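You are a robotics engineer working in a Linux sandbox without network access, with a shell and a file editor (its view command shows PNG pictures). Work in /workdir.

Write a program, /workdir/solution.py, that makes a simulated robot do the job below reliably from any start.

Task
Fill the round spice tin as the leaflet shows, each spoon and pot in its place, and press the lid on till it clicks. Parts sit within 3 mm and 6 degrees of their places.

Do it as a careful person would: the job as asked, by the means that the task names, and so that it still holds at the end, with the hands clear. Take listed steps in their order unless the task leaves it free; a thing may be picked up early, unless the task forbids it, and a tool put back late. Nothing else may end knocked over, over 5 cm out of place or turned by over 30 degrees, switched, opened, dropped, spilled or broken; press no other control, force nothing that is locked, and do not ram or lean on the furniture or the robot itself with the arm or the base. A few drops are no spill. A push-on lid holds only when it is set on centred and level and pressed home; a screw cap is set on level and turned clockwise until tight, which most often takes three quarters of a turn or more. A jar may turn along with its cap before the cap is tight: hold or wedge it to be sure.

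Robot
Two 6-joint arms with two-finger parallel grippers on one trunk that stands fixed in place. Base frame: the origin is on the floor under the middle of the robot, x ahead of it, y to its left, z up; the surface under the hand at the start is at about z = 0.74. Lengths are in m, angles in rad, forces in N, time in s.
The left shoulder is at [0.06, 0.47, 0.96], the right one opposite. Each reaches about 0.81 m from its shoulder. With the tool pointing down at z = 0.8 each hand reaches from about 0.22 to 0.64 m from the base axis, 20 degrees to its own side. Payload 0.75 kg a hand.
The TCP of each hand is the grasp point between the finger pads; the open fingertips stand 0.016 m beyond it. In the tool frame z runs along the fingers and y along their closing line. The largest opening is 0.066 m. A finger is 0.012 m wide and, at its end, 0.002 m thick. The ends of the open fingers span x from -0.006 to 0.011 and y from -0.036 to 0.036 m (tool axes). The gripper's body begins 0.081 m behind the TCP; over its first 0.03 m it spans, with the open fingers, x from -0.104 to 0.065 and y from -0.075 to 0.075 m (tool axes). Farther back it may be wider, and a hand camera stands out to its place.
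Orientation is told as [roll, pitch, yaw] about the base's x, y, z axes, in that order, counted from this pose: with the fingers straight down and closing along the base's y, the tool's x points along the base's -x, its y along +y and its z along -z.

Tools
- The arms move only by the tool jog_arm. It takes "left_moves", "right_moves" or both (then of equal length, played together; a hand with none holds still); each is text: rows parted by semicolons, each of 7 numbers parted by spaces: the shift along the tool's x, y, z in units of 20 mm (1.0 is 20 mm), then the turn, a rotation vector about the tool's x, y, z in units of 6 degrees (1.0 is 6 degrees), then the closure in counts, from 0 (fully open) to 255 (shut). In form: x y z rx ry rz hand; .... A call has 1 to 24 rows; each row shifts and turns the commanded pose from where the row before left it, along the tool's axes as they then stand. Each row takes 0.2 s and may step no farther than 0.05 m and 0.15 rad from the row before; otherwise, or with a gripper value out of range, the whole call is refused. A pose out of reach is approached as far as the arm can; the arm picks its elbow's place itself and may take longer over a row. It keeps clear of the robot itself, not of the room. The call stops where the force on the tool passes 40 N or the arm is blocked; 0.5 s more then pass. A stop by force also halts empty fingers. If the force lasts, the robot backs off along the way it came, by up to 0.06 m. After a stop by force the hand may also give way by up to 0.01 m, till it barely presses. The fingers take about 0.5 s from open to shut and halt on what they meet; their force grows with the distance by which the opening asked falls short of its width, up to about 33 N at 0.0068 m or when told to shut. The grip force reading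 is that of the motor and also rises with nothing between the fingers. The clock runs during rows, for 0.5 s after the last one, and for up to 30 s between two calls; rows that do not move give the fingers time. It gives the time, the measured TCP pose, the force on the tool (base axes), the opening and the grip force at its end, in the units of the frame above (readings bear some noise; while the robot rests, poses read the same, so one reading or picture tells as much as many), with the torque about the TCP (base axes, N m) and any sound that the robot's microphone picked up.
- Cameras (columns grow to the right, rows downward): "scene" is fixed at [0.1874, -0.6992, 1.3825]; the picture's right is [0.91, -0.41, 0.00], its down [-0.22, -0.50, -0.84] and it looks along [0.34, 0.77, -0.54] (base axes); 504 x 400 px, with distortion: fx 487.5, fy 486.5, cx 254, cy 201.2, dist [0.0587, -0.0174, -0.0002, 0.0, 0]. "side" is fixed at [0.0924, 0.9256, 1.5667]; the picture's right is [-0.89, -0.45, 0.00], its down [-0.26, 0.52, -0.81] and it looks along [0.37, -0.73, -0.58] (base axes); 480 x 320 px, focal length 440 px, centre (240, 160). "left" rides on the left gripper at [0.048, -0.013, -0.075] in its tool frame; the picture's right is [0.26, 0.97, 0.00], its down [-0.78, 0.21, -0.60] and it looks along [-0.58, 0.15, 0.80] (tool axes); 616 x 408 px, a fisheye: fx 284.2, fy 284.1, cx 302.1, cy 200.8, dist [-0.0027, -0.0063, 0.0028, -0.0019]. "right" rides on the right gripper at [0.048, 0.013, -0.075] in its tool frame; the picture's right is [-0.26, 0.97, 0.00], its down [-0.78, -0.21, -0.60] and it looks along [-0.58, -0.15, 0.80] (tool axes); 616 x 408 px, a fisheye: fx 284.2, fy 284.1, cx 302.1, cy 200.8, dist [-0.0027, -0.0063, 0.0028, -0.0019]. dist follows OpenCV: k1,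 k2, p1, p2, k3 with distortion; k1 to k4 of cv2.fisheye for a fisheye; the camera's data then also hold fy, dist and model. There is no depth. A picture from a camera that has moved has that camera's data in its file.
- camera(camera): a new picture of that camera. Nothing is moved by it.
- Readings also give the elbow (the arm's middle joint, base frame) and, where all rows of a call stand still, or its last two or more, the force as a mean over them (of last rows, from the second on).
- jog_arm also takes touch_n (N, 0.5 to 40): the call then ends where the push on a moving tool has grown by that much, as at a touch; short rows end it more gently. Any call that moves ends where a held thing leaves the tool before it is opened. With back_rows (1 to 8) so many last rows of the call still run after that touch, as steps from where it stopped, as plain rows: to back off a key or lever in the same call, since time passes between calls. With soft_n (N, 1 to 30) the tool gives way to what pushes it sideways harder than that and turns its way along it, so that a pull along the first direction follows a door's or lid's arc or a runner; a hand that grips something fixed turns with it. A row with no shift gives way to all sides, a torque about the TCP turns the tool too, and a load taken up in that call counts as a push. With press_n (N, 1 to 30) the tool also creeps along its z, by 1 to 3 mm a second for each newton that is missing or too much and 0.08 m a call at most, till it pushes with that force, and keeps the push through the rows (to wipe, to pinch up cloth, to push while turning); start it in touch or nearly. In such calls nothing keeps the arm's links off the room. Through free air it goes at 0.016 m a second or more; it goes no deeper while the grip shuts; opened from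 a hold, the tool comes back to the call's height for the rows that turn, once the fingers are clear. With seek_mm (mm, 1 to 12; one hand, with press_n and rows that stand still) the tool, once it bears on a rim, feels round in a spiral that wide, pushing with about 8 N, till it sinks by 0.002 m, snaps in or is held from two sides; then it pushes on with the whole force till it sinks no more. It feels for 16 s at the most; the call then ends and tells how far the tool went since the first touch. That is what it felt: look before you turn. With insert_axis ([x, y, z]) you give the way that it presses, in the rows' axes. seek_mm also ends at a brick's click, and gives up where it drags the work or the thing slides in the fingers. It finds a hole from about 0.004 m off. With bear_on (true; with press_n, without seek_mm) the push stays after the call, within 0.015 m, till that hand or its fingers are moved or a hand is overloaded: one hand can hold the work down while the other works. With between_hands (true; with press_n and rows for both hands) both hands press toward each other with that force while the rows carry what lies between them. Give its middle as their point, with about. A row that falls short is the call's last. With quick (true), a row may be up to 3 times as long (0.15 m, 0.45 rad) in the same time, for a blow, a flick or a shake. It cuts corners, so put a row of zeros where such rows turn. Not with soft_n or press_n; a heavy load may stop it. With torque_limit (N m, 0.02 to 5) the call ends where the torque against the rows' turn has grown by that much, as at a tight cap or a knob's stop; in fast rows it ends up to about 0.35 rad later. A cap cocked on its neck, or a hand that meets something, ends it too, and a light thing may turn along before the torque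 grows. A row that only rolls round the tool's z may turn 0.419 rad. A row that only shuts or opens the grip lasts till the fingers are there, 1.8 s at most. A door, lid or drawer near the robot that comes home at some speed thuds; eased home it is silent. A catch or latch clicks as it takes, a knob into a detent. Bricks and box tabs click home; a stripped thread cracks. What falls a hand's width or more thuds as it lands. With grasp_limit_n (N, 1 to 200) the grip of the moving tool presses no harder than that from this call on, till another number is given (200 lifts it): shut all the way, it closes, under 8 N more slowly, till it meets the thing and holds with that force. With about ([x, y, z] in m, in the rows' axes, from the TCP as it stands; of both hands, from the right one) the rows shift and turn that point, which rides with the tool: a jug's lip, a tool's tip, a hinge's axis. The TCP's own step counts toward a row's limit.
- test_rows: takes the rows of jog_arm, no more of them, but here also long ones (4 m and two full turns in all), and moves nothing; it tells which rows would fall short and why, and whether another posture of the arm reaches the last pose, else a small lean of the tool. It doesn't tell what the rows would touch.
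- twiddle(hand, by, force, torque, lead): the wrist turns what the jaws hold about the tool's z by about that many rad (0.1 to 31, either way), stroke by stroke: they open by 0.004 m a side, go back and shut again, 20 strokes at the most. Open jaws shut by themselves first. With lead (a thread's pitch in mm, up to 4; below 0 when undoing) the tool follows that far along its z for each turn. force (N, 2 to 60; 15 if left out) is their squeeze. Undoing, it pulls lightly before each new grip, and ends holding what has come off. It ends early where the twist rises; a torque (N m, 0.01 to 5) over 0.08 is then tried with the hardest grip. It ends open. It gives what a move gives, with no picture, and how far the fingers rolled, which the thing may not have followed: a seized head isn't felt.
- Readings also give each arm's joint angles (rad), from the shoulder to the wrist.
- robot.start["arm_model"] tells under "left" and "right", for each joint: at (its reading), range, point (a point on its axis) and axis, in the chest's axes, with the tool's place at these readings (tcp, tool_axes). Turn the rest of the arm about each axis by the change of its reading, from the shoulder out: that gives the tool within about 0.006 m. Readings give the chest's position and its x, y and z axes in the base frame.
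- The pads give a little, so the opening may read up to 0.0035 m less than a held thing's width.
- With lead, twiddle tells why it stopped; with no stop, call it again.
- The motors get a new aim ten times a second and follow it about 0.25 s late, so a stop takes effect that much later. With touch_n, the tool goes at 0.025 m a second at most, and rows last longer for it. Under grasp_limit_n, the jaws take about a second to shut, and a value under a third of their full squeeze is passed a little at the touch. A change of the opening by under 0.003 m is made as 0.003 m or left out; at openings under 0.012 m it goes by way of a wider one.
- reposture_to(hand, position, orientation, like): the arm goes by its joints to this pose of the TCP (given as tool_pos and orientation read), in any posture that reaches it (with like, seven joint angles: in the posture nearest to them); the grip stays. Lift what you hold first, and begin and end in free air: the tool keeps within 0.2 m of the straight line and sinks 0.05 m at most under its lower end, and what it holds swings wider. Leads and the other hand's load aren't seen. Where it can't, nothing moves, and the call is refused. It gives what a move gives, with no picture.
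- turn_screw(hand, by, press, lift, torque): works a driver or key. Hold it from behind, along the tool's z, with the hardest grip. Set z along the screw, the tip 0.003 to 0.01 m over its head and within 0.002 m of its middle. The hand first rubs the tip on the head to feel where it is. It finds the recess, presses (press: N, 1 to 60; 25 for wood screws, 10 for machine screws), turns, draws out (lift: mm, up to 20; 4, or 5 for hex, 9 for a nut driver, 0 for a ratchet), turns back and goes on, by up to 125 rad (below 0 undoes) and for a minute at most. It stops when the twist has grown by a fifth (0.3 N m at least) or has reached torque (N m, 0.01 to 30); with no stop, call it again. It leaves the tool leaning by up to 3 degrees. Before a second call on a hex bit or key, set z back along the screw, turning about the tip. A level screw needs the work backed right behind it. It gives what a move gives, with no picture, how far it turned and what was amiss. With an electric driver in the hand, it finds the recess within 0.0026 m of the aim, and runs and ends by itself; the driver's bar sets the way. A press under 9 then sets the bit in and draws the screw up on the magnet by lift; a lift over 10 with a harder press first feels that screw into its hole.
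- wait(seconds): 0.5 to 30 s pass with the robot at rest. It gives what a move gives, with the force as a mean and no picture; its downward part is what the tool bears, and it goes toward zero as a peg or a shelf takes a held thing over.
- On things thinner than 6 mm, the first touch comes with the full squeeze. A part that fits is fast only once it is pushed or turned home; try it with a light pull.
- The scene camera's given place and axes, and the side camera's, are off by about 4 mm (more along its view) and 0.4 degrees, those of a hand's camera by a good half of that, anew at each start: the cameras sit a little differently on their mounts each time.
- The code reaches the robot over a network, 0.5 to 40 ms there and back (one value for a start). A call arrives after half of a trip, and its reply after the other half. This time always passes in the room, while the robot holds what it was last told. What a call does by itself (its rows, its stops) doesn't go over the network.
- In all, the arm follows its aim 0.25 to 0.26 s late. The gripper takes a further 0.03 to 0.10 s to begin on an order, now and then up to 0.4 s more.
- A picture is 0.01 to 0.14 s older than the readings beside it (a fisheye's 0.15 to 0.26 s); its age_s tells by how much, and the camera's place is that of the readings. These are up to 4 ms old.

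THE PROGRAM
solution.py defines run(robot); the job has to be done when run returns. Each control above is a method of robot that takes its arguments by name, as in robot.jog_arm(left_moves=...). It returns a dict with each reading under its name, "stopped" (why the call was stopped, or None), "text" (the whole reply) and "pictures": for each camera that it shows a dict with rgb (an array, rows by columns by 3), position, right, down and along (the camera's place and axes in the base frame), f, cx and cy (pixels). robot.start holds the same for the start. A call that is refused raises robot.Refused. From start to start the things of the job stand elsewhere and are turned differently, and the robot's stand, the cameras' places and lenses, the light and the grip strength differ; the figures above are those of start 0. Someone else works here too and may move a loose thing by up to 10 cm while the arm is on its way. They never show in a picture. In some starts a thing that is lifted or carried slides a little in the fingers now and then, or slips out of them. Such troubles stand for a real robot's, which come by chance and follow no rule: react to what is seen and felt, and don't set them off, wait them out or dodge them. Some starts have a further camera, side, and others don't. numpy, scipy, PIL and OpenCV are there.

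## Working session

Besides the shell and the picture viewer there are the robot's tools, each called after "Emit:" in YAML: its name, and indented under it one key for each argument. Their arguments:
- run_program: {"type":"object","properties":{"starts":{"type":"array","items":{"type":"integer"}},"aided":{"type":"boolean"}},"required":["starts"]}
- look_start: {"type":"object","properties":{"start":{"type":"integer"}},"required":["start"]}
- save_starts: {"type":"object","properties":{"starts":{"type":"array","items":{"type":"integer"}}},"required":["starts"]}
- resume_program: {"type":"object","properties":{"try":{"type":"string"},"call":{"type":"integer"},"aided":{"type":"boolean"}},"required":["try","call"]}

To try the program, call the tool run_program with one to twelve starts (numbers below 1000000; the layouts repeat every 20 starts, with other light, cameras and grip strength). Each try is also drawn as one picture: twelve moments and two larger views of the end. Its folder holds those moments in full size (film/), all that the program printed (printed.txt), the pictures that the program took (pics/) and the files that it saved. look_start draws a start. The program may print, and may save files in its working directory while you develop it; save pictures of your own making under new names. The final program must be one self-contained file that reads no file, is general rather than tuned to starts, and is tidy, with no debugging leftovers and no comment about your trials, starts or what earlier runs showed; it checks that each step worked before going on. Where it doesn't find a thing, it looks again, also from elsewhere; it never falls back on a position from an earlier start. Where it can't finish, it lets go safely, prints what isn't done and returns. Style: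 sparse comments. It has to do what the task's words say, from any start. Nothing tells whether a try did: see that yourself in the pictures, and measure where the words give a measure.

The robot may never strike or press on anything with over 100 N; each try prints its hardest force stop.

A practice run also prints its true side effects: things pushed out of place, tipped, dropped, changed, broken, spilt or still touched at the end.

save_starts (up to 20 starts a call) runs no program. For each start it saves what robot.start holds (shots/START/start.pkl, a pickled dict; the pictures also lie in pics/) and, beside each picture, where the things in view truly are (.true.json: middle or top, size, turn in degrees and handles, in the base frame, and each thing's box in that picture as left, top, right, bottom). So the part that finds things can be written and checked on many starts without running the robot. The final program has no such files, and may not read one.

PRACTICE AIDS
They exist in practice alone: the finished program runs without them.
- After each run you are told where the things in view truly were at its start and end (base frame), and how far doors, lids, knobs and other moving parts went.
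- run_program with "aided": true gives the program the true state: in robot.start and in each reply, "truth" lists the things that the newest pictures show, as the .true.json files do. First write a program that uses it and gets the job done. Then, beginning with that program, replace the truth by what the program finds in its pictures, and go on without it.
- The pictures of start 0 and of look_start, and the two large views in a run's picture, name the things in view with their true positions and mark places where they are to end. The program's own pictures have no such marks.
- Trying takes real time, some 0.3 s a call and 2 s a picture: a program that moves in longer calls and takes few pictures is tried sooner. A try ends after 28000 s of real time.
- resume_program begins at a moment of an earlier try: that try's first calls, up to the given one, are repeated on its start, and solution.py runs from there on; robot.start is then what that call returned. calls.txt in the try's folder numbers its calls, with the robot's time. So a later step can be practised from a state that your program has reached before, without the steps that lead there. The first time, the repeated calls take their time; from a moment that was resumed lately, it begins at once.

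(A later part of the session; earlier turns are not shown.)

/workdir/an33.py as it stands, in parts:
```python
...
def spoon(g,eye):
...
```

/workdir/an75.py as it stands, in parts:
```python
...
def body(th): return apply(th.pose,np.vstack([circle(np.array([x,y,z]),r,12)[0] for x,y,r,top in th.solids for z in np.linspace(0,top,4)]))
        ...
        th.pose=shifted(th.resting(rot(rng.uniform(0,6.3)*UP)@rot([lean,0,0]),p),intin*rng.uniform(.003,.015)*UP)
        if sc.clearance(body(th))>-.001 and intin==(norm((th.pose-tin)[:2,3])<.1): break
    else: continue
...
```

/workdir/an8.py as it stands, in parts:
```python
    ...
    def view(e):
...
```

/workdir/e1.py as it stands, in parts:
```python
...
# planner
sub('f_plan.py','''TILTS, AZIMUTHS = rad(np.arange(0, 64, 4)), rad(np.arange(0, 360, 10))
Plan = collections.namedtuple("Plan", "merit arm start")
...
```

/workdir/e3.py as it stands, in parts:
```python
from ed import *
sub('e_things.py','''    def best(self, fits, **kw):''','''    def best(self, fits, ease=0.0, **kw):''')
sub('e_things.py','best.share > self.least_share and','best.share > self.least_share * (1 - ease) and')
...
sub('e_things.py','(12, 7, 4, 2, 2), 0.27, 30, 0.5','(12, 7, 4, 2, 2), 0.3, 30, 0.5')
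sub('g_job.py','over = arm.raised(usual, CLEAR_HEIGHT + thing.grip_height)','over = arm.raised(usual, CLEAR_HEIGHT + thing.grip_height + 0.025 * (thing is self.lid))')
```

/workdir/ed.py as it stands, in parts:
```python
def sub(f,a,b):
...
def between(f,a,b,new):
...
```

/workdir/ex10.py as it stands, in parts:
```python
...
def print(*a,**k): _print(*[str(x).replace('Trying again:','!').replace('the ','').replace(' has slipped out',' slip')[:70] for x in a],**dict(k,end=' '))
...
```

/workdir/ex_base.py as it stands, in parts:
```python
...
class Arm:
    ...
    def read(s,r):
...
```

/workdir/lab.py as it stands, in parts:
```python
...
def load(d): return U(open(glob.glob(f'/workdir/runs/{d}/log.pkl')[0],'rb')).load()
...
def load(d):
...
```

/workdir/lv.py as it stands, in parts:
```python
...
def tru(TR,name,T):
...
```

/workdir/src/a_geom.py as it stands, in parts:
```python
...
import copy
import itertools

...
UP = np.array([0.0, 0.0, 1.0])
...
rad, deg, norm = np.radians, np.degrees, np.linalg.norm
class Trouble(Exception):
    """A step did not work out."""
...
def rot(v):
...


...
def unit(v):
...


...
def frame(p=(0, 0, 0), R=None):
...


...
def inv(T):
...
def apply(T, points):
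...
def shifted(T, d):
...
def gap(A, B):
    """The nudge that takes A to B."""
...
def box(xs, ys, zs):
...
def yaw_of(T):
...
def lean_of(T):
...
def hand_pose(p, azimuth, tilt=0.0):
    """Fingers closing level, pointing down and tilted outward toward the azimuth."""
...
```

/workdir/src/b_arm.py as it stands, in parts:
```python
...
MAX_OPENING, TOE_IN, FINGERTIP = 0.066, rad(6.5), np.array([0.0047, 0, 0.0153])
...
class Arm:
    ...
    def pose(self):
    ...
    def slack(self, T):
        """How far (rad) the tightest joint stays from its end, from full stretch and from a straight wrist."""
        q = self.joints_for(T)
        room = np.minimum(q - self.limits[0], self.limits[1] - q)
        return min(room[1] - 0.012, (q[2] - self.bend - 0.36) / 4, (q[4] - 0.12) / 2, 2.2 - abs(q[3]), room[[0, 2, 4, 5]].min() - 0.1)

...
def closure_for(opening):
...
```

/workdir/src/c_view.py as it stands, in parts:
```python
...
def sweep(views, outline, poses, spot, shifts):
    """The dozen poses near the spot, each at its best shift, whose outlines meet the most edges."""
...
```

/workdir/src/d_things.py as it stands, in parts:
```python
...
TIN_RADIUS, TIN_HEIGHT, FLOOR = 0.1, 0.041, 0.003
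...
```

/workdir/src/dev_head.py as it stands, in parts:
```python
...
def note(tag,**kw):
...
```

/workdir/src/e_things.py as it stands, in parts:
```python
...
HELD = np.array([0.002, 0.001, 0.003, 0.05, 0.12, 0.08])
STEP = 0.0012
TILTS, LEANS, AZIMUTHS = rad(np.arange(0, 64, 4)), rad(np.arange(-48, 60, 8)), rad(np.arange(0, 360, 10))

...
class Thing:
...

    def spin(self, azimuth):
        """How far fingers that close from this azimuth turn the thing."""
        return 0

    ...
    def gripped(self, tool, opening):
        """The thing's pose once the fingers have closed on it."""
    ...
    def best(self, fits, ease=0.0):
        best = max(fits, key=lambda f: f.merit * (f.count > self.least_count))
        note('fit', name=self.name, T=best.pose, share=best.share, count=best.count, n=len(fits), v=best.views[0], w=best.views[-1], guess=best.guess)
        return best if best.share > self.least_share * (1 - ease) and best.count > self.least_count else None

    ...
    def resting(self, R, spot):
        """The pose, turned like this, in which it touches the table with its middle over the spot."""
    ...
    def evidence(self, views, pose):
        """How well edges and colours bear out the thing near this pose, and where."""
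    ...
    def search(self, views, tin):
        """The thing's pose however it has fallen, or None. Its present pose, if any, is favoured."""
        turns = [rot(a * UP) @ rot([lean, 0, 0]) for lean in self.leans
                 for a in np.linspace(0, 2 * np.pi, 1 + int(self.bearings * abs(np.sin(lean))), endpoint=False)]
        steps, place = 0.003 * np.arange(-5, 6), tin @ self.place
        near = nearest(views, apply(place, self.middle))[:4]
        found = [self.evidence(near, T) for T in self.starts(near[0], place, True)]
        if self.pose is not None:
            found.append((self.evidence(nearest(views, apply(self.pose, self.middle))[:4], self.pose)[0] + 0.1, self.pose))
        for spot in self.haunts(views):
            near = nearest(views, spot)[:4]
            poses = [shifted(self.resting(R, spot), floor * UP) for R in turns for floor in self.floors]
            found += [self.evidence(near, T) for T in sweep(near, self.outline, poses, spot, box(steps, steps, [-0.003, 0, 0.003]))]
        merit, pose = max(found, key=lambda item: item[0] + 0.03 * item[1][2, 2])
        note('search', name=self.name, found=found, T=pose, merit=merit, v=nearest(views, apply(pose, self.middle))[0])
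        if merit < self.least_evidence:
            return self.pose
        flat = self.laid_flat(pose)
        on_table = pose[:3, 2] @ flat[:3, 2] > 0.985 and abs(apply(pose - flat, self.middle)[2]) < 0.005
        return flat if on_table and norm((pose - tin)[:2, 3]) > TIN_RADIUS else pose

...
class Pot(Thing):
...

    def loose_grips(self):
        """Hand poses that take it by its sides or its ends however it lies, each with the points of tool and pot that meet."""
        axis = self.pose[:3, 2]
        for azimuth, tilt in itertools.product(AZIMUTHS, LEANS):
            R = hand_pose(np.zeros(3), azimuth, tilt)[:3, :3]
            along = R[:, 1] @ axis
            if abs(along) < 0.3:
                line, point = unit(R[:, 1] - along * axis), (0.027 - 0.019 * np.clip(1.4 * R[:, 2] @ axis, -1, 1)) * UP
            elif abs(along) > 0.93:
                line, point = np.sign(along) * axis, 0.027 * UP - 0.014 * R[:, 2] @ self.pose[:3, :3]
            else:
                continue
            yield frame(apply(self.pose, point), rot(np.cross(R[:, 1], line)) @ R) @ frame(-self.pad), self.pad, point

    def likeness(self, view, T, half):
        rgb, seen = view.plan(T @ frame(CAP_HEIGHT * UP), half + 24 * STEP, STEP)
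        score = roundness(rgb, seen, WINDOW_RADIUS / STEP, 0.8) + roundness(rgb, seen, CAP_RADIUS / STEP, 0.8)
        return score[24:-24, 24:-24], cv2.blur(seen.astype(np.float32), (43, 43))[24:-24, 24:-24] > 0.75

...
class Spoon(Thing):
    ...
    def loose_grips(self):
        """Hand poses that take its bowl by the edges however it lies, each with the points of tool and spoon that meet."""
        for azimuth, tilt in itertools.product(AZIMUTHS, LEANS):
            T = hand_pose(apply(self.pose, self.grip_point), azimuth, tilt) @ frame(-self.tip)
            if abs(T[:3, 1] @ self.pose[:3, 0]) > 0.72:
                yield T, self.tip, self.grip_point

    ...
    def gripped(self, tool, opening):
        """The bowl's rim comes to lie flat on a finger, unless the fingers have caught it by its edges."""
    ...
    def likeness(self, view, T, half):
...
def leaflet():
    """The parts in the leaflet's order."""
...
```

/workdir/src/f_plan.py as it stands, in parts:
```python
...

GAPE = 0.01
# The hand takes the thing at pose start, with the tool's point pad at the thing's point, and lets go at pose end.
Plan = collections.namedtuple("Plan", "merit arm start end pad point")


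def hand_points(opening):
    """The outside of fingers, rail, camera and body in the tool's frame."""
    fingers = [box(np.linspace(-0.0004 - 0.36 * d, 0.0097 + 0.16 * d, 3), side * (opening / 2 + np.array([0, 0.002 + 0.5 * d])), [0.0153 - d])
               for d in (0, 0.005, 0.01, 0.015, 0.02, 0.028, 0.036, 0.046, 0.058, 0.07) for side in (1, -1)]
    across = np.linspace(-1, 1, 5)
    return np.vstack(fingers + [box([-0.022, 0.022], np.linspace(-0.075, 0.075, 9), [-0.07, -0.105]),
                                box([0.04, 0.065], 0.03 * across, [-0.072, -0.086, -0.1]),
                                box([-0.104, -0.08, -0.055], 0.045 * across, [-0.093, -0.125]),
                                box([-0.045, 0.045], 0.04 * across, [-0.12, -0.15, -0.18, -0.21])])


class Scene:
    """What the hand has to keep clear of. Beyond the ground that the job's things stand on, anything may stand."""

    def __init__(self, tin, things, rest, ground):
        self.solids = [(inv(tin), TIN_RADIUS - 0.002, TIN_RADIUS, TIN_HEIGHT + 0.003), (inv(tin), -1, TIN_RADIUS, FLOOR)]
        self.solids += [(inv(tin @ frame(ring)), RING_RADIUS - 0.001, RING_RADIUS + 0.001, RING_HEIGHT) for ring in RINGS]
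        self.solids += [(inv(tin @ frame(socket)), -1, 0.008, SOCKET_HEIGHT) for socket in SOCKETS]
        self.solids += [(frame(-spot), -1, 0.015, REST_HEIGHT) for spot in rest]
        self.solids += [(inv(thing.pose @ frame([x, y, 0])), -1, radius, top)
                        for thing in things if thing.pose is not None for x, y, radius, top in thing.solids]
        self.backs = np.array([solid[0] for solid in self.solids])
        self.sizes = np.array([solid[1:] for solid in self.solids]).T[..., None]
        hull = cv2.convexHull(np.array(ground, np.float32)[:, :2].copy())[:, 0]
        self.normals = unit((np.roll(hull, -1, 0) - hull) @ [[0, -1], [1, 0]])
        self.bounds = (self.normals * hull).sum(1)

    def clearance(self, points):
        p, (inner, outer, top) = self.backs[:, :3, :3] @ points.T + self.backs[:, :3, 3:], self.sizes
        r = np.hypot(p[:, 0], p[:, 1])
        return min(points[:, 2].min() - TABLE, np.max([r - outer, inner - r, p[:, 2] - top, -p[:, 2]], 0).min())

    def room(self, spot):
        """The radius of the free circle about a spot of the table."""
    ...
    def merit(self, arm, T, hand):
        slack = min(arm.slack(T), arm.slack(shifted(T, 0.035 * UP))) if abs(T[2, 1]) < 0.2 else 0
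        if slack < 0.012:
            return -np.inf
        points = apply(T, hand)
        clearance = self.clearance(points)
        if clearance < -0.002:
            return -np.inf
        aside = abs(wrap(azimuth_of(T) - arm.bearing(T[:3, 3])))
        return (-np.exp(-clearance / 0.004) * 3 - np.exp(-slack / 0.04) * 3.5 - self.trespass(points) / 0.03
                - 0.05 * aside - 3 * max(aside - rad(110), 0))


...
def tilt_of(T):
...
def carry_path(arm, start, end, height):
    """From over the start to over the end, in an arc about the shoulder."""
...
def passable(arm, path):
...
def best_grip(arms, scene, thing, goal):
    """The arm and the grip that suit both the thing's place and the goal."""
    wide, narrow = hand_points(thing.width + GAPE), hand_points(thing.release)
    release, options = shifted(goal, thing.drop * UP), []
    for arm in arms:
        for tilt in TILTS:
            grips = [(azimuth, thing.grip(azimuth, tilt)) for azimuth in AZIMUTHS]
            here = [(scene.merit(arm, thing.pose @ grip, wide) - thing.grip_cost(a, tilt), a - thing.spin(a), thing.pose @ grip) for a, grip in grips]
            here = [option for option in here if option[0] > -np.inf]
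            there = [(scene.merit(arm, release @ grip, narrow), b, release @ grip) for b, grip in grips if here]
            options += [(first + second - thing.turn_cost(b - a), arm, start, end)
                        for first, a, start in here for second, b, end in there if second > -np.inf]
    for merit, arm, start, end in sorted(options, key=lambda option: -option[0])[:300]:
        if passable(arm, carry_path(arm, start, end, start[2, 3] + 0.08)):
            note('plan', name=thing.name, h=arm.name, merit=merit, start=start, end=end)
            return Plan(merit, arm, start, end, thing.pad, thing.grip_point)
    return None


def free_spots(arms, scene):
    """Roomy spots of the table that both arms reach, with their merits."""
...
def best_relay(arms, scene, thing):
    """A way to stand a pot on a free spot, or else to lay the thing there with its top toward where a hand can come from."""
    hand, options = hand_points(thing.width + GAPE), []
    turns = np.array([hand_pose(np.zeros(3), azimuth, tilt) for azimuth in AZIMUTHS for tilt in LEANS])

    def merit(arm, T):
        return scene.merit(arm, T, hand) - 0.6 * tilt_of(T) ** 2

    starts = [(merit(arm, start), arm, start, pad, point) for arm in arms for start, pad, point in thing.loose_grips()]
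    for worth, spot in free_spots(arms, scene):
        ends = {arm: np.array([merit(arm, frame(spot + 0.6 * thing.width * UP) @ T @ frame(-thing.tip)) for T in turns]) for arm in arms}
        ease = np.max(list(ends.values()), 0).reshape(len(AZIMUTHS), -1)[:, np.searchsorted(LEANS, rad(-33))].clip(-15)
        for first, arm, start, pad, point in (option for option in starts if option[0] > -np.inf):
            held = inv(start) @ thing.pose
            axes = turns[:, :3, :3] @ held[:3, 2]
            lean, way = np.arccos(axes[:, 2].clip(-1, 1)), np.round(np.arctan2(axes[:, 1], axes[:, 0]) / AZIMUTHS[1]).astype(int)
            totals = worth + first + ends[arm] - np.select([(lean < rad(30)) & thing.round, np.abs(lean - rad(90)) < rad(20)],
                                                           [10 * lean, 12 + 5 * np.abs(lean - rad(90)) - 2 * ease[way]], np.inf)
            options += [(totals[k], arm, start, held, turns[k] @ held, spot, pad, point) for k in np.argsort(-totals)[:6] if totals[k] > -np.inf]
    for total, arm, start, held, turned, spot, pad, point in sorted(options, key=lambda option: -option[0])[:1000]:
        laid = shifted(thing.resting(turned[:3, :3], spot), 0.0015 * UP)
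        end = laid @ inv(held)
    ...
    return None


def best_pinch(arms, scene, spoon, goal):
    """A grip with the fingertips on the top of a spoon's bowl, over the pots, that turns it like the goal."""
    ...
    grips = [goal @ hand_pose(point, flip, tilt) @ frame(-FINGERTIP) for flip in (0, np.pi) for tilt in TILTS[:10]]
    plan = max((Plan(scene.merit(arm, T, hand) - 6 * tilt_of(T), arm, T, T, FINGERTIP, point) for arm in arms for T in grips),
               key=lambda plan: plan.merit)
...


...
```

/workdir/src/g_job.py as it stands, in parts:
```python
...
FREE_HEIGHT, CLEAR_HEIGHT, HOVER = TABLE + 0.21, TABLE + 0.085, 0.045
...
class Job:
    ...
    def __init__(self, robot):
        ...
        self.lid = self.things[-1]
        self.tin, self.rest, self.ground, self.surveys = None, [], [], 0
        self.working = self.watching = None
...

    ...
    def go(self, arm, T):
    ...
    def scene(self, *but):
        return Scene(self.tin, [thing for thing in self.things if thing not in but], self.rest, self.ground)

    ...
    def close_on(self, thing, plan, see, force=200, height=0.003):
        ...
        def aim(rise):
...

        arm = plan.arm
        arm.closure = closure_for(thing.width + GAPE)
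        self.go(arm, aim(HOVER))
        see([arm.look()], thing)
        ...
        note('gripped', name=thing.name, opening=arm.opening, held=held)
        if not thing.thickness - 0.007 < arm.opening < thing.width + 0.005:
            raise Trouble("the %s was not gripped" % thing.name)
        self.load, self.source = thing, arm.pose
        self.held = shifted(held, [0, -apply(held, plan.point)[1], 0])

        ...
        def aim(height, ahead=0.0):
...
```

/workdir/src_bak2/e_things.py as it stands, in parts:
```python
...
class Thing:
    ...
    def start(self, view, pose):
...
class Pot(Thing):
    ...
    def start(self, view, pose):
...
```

View /workdir/v/a.png

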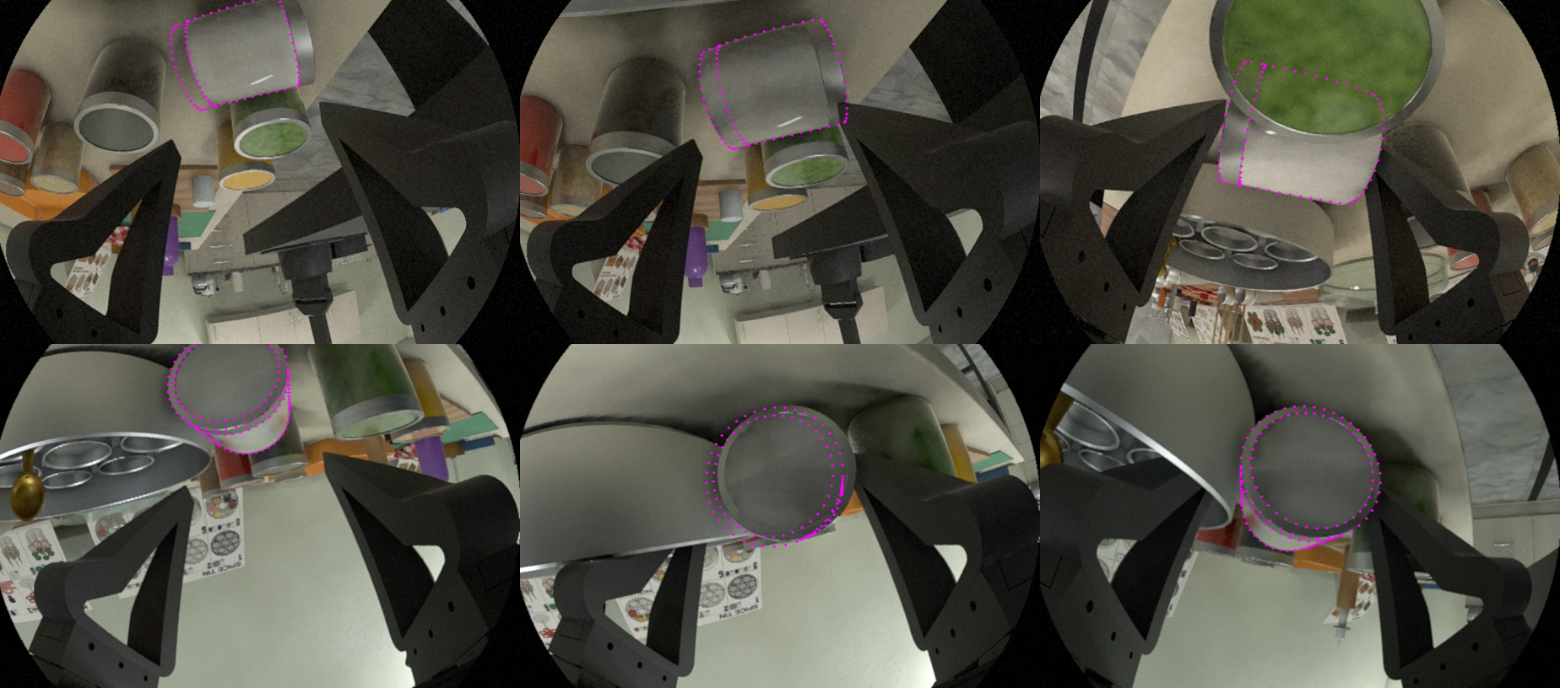

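```bash
cd /workdir && python3 - <<'E'
from ed import *
sub('b_arm.py','''        """How far (rad) the tightest joint stays from its end, from full stretch and from a straight wrist."""''','''        """How far (rad) the arm stays from a joint's end, from full stretch, from a straight wrist and from the trunk."""''')
sub('b_arm.py','''        return min(room[1] - 0.012, (q[2] - self.bend - 0.36) / 4, (q[4] - 0.12) / 2, 2.2 - abs(q[3]), room[[0, 2, 4, 5]].min() - 0.1)''','''        trunk = 5 * (norm(T[:2, 3] - self.wrist * T[:2, 2]) - 0.21)
        return min(room[1] - 0.012, (q[2] - self.bend - 0.36) / 4, (q[4] - 0.12) / 2, 2.2 - abs(q[3]), room[[0, 2, 4, 5]].min() - 0.1, trunk)''')
sub('f_plan.py','''    def __init__(self, tin, things, rest, ground):
        self.solids = [(inv(tin), TIN_RADIUS - 0.002, TIN_RADIUS, TIN_HEIGHT + 0.003), (inv(tin), -1, TIN_RADIUS, FLOOR)]
''','''    def __init__(self, tin, things, rest, ground, shunned=()):
        self.tin, self.shunned = tin, shunned
        self.solids = [(inv(tin), -1, TIN_RADIUS, TIN_HEIGHT + 0.003), (inv(tin), -1, TIN_RADIUS, FLOOR)]
''')
sub('f_plan.py','''    def clearance(self, points):
        p, (inner, outer, top) = self.backs[:, :3, :3] @ points.T + self.backs[:, :3, 3:], self.sizes
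''','''    def clearance(self, points, inside):
        """The tin is hollow only to a hand that works inside; its wall is thickened outward so that no finger straddles it."""
        p, (inner, outer, top) = self.backs[:, :3, :3] @ points.T + self.backs[:, :3, 3:], self.sizes.copy()
        if inside:
            inner[0], outer[0] = TIN_RADIUS - 0.002, TIN_RADIUS + 0.008
''')
sub('f_plan.py','''        clearance = self.clearance(points)
''','''        clearance = self.clearance(points, norm((T - self.tin)[:2, 3]) < TIN_RADIUS)
''')
sub('f_plan.py','''                - 0.05 * aside - 3 * max(aside - rad(110), 0))''','''                - 0.05 * aside - 3 * max(aside - rad(110), 0) - 4 * sum(np.exp(-norm(gap(T, U) / ([0.03] * 3 + [0.5] * 3)) ** 2) for U in self.shunned))''')
sub('f_plan.py','''Beyond the ground that the job's things stand on, anything may stand."""''','''Beyond the ground that the job's things stand on, anything may stand.

    shunned are hand poses that have not worked out.
    """''')
sub('f_plan.py','''# The hand takes the thing at pose start, with the tool's point pad at the thing's point, and lets go at pose end.
Plan = collections.namedtuple("Plan", "merit arm start end pad point")''','''# The hand takes the thing across this width at pose start, with the tool's point pad at the thing's point, and lets go at pose end.
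Plan = collections.namedtuple("Plan", "merit arm start end pad point width")''')
sub('f_plan.py','thing.pad, thing.grip_point)','thing.pad, thing.grip_point, thing.width)')
sub('f_plan.py','FINGERTIP, point) for arm','FINGERTIP, point, spoon.width) for arm')
between('f_plan.py','''    hand, options = hand_points(thing.width + GAPE), []
    turns''','''def best_pinch(''','''    def merit(arm, T, width=thing.width):
        return scene.merit(arm, T, hand_points(width + GAPE)) - 0.6 * tilt_of(T) ** 2

    turns, options = np.array([hand_pose(np.zeros(3), azimuth, tilt) for azimuth in AZIMUTHS for tilt in LEANS]), []
    starts = [Plan(2 * merit(arm, T, width), arm, T, None, thing.tip, point, width) for arm in arms for T, point, width in thing.loose_grips()]
    for worth, spot in free_spots(arms, scene):
        ends = {arm: np.array([merit(arm, frame(spot + 0.6 * thing.width * UP) @ T @ frame(-thing.tip)) for T in turns]) for arm in arms}
        ease = np.max(list(ends.values()), 0).reshape(len(AZIMUTHS), -1)[:, np.searchsorted(LEANS, rad(-33))].clip(-15)
        for plan in (plan for plan in starts if plan.merit > -np.inf):
            turned = (turns @ inv(plan.start) @ thing.pose)[:, :3, :3]
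            lean = np.arccos(turned[:, 2, 2].clip(-1, 1))
            way = np.round(np.arctan2(turned[:, 1, 2], turned[:, 0, 2]) / AZIMUTHS[1]).astype(int)
            cost = np.select([(lean < rad(30)) & thing.round, np.abs(lean - rad(90)) < rad(20)],
                             [10 * lean, 12 + 5 * np.abs(lean - rad(90)) - 2 * ease[way]], np.inf)
            totals = worth + plan.merit + ends[plan.arm] - cost
            options += [(totals[k], plan, turned[k], spot) for k in np.argsort(-totals)[:6] if totals[k] > -np.inf]
    for total, plan, R, spot in sorted(options, key=lambda option: -option[0])[:1000]:
        laid = shifted(thing.resting(R, spot), 0.0015 * UP)
        end = laid @ inv(thing.pose) @ plan.start
        if (scene.room(laid[:3, 3]) > 0.008 and merit(plan.arm, end, plan.width) > -np.inf
                and passable(plan.arm, carry_path(plan.arm, plan.start, end, max(plan.start[2, 3], end[2, 3]) + 0.08))):
            note('plan', name='relay', h=plan.arm.name, merit=total, start=plan.start, end=end)
            return plan._replace(end=end)
    return None


''')
sub('f_plan.py','''def hand_points(opening):''','''@functools.lru_cache
def hand_points(opening):''')
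sub('a_geom.py','import itertools','import functools\nimport itertools')
between('e_things.py','''        """Hand poses that take it by its sides''','''    def likeness(self, view, T, half):
        rgb, seen = view.plan(T @ frame(CAP''','''        """Hand poses that take it by its sides or its ends however it lies, each with the point and the width gripped."""
        axis = self.pose[:3, 2]
        for azimuth, tilt in itertools.product(AZIMUTHS, LEANS):
            R = hand_pose(np.zeros(3), azimuth, tilt)[:3, :3]
            along = R[:, 1] @ axis
            if abs(along) < 0.3:
                line, point, width = unit(R[:, 1] - along * axis), self.middle - 0.019 * np.clip(1.4 * R[:, 2] @ axis, -1, 1) * UP, self.width
            elif abs(along) > 0.93:
                line, point, width = np.sign(along) * axis, self.middle - 0.014 * R[:, 2] @ self.pose[:3, :3], MAX_OPENING - GAPE
            else:
                continue
            yield frame(apply(self.pose, point), rot(np.cross(R[:, 1], line)) @ R) @ frame(-self.tip), point, width

''')
sub('e_things.py','each with the points of tool and spoon that meet."""','each with the point and the width gripped."""')
sub('e_things.py','yield T, self.tip, self.grip_point','yield T, self.grip_point, self.width')
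sub('f_plan.py','GAPE = 0.01\n','')
sub('e_things.py','STEP = 0.0012\n','STEP, GAPE = 0.0012, 0.01\n')
sub('e_things.py','''        return best if best.share > self.least_share * (1 - ease) and best.count > self.least_count else None''','''        return best if best.share > self.least_share * (1 - ease) and best.count > self.least_count * (1 if best.share < 0.6 else 0.6) else None''')
sub('e_things.py','''key=lambda f: f.merit * (f.count > self.least_count))''','''key=lambda f: f.merit * min(f.count / self.least_count, 1))''')
sub('e_things.py','''            found += [self.evidence(near, T) for T in sweep(near, self.outline, poses, spot, box(steps, steps, [-0.003, 0, 0.003]))]
''','''            here = [self.evidence(near, T) for T in sweep(near, self.outline, poses, spot, box(steps, steps, [-0.003, 0, 0.003]))]
            found += here + [self.evidence(near, T) for T in self.doubles(max(here, key=lambda item: item[0])[1])]
''')
sub('e_things.py','''    def spin(self, azimuth):
        """How far''','''    def doubles(self, pose):
        """Other poses that look much the same."""
        return []

    def spin(self, azimuth):
        """How far''')
sub('e_things.py','''    def loose_grips(self):
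        """Hand poses that take it by its sides''','''    def doubles(self, pose):
        return [pose @ frame(self.middle + d * UP, rot([flip, 0, 0])) @ frame(-self.middle) for flip in (0, np.pi) for d in (-0.008, 0, 0.008)]

    def loose_grips(self):
        """Hand poses that take it by its sides''')
sub('g_job.py','self.rest, self.ground)','self.rest, self.ground, self.shunned)')
sub('g_job.py','self.tin, self.rest, self.ground, self.surveys = None, [], [], 0','self.tin, self.rest, self.ground, self.shunned, self.surveys = None, [], [], [], 0')
sub('g_job.py','''        arm.closure = closure_for(thing.width + GAPE)
        self.go(arm, aim(HOVER))''','''        arm.closure = closure_for(plan.width + GAPE)
        self.shunned.append(plan.start)
        self.go(arm, aim(HOVER))''')
sub('g_job.py','''< arm.opening < thing.width + 0.005:
            raise Trouble("the %s was not gripped" % thing.name)
''','''< arm.opening < plan.width + 0.005:
            raise Trouble("the %s was not gripped" % thing.name)
        self.shunned.pop()
''')
s=open('an75.py').read().replace('sc.clearance(body(th))','sc.clearance(body(th),intin)'); open('an75.py','w').write(s)
E
cat > an77.py <<'E'
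# redo logged searches
from lv import *
R={}
lab.note=lambda t,**k:R.update({t:k})
np.set_printoptions(precision=0)
for d in sys.argv[1:]:
    L=load(d); TR=[]; n=0
    for i,e in enumerate(L):
        if e['tag']=='call' and e['r'].get('truth'): TR=e['r']['truth']
        if e['tag']=='survey': V=e['views']
        if e['tag']=='calib': tin=e['tin']
        if e['tag']=='search' and 'pot' in e['name'] and n<3:
            n+=1; P=[x for x in L[i:] if x['tag']=='found'][0]['poses']; T=leaflet()
            for t,p in zip(T,P.values()): t.pose=p
            th=[t for t in T if t.name==e['name']][0]; th.pose=None
            for v in V: v.screens=[t.screen for t in T if t.pose is not None]
            th.search(V,tin); F=sorted(R['search']['found'],key=lambda f:-f[0]); b=F[0][1]
            F=[F[0]]+[f for f in F if f[1][:3,2]@b[:3,2]<.7][:1]
            print(d[-2:],e['name'][:5],' ;; '.join('%.2f l%d yaw %d %s'%(s,deg(lean_of(U)),deg(yaw_of(U)),tru(TR,e['name'],U)) for s,U in F),flush=True)
    del L
E
export OMP_NUM_THREADS=1; python3 an77.py 027_start54 027_start55 027_start51 027_start52
```

```text
54 salt  0.63 l93 yaw 120 | err [ 6.  7. -2.] yaw 120 tilt 90 ;; 0.63 l91 yaw -61 | err [ 0.  4. -1.] yaw 120 tilt 90
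54 salt  0.68 l92 yaw -60 | err [ 1.  4. -1.] yaw 120 tilt 90 ;; 0.62 l96 yaw 120 | err [ 5.  6. -1.] yaw 120 tilt 90
54 salt  0.69 l91 yaw -60 | err [ 0.  4. -0.] yaw 120 tilt 90 ;; 0.60 l100 yaw 120 | err [3. 6. 0.] yaw 120 tilt 90
55 salt  0.64 l88 yaw -56 | err [ 1.  0. -1.] yaw -56 tilt 90 ;; 0.62 l94 yaw -56 | err [ 7.  4. -2.] yaw -56 tilt 90
55 salt  0.58 l90 yaw -56 | err [ 2.  1. -1.] yaw -56 tilt 90 ;; 0.54 l93 yaw -57 | err [ 8.  4. -3.] yaw -56 tilt 90
55 salt  0.60 l93 yaw -54 | err [ 2.  1. -1.] yaw -55 tilt 90 ;; 0.54 l95 yaw -55 | err [ 6.  4. -3.] yaw -55 tilt 90
51 coria 0.80 l0 yaw 51 | err [ 1.  3. -1.] yaw -112 tilt 0 ;; 0.70 l179 yaw 51 | err [1. 3. 0.] yaw -112 tilt 0
51 peppe 0.72 l1 yaw 0 | err [-0.  3. -1.] yaw 75 tilt 0 ;; 0.52 l178 yaw 0 | err [-0.  3. -5.] yaw 75 tilt 0
51 peppe 0.81 l1 yaw 0 | err [ 0.  4. -2.] yaw 75 tilt 0 ;; 0.65 l176 yaw 0 | err [ 1.  4. -5.] yaw 75 tilt 0
52 carda 0.76 l1 yaw 51 | err [ 2.  2. -0.] yaw 82 tilt 0 ;; 0.66 l179 yaw 51 | err [2. 1. 1.] yaw 82 tilt 0
52 carda 0.74 l0 yaw 51 | err [ 3.  1. -0.] yaw 82 tilt 0 ;; 0.65 l177 yaw 51 | err [ 2.  1. -5.] yaw 82 tilt 0
52 chill 0.65 l1 yaw -81 | err [ 4.  1. -0.] yaw -55 tilt 0 ;; 0.59 l177 yaw -51 | err [2. 1. 2.] yaw -55 tilt 0
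```

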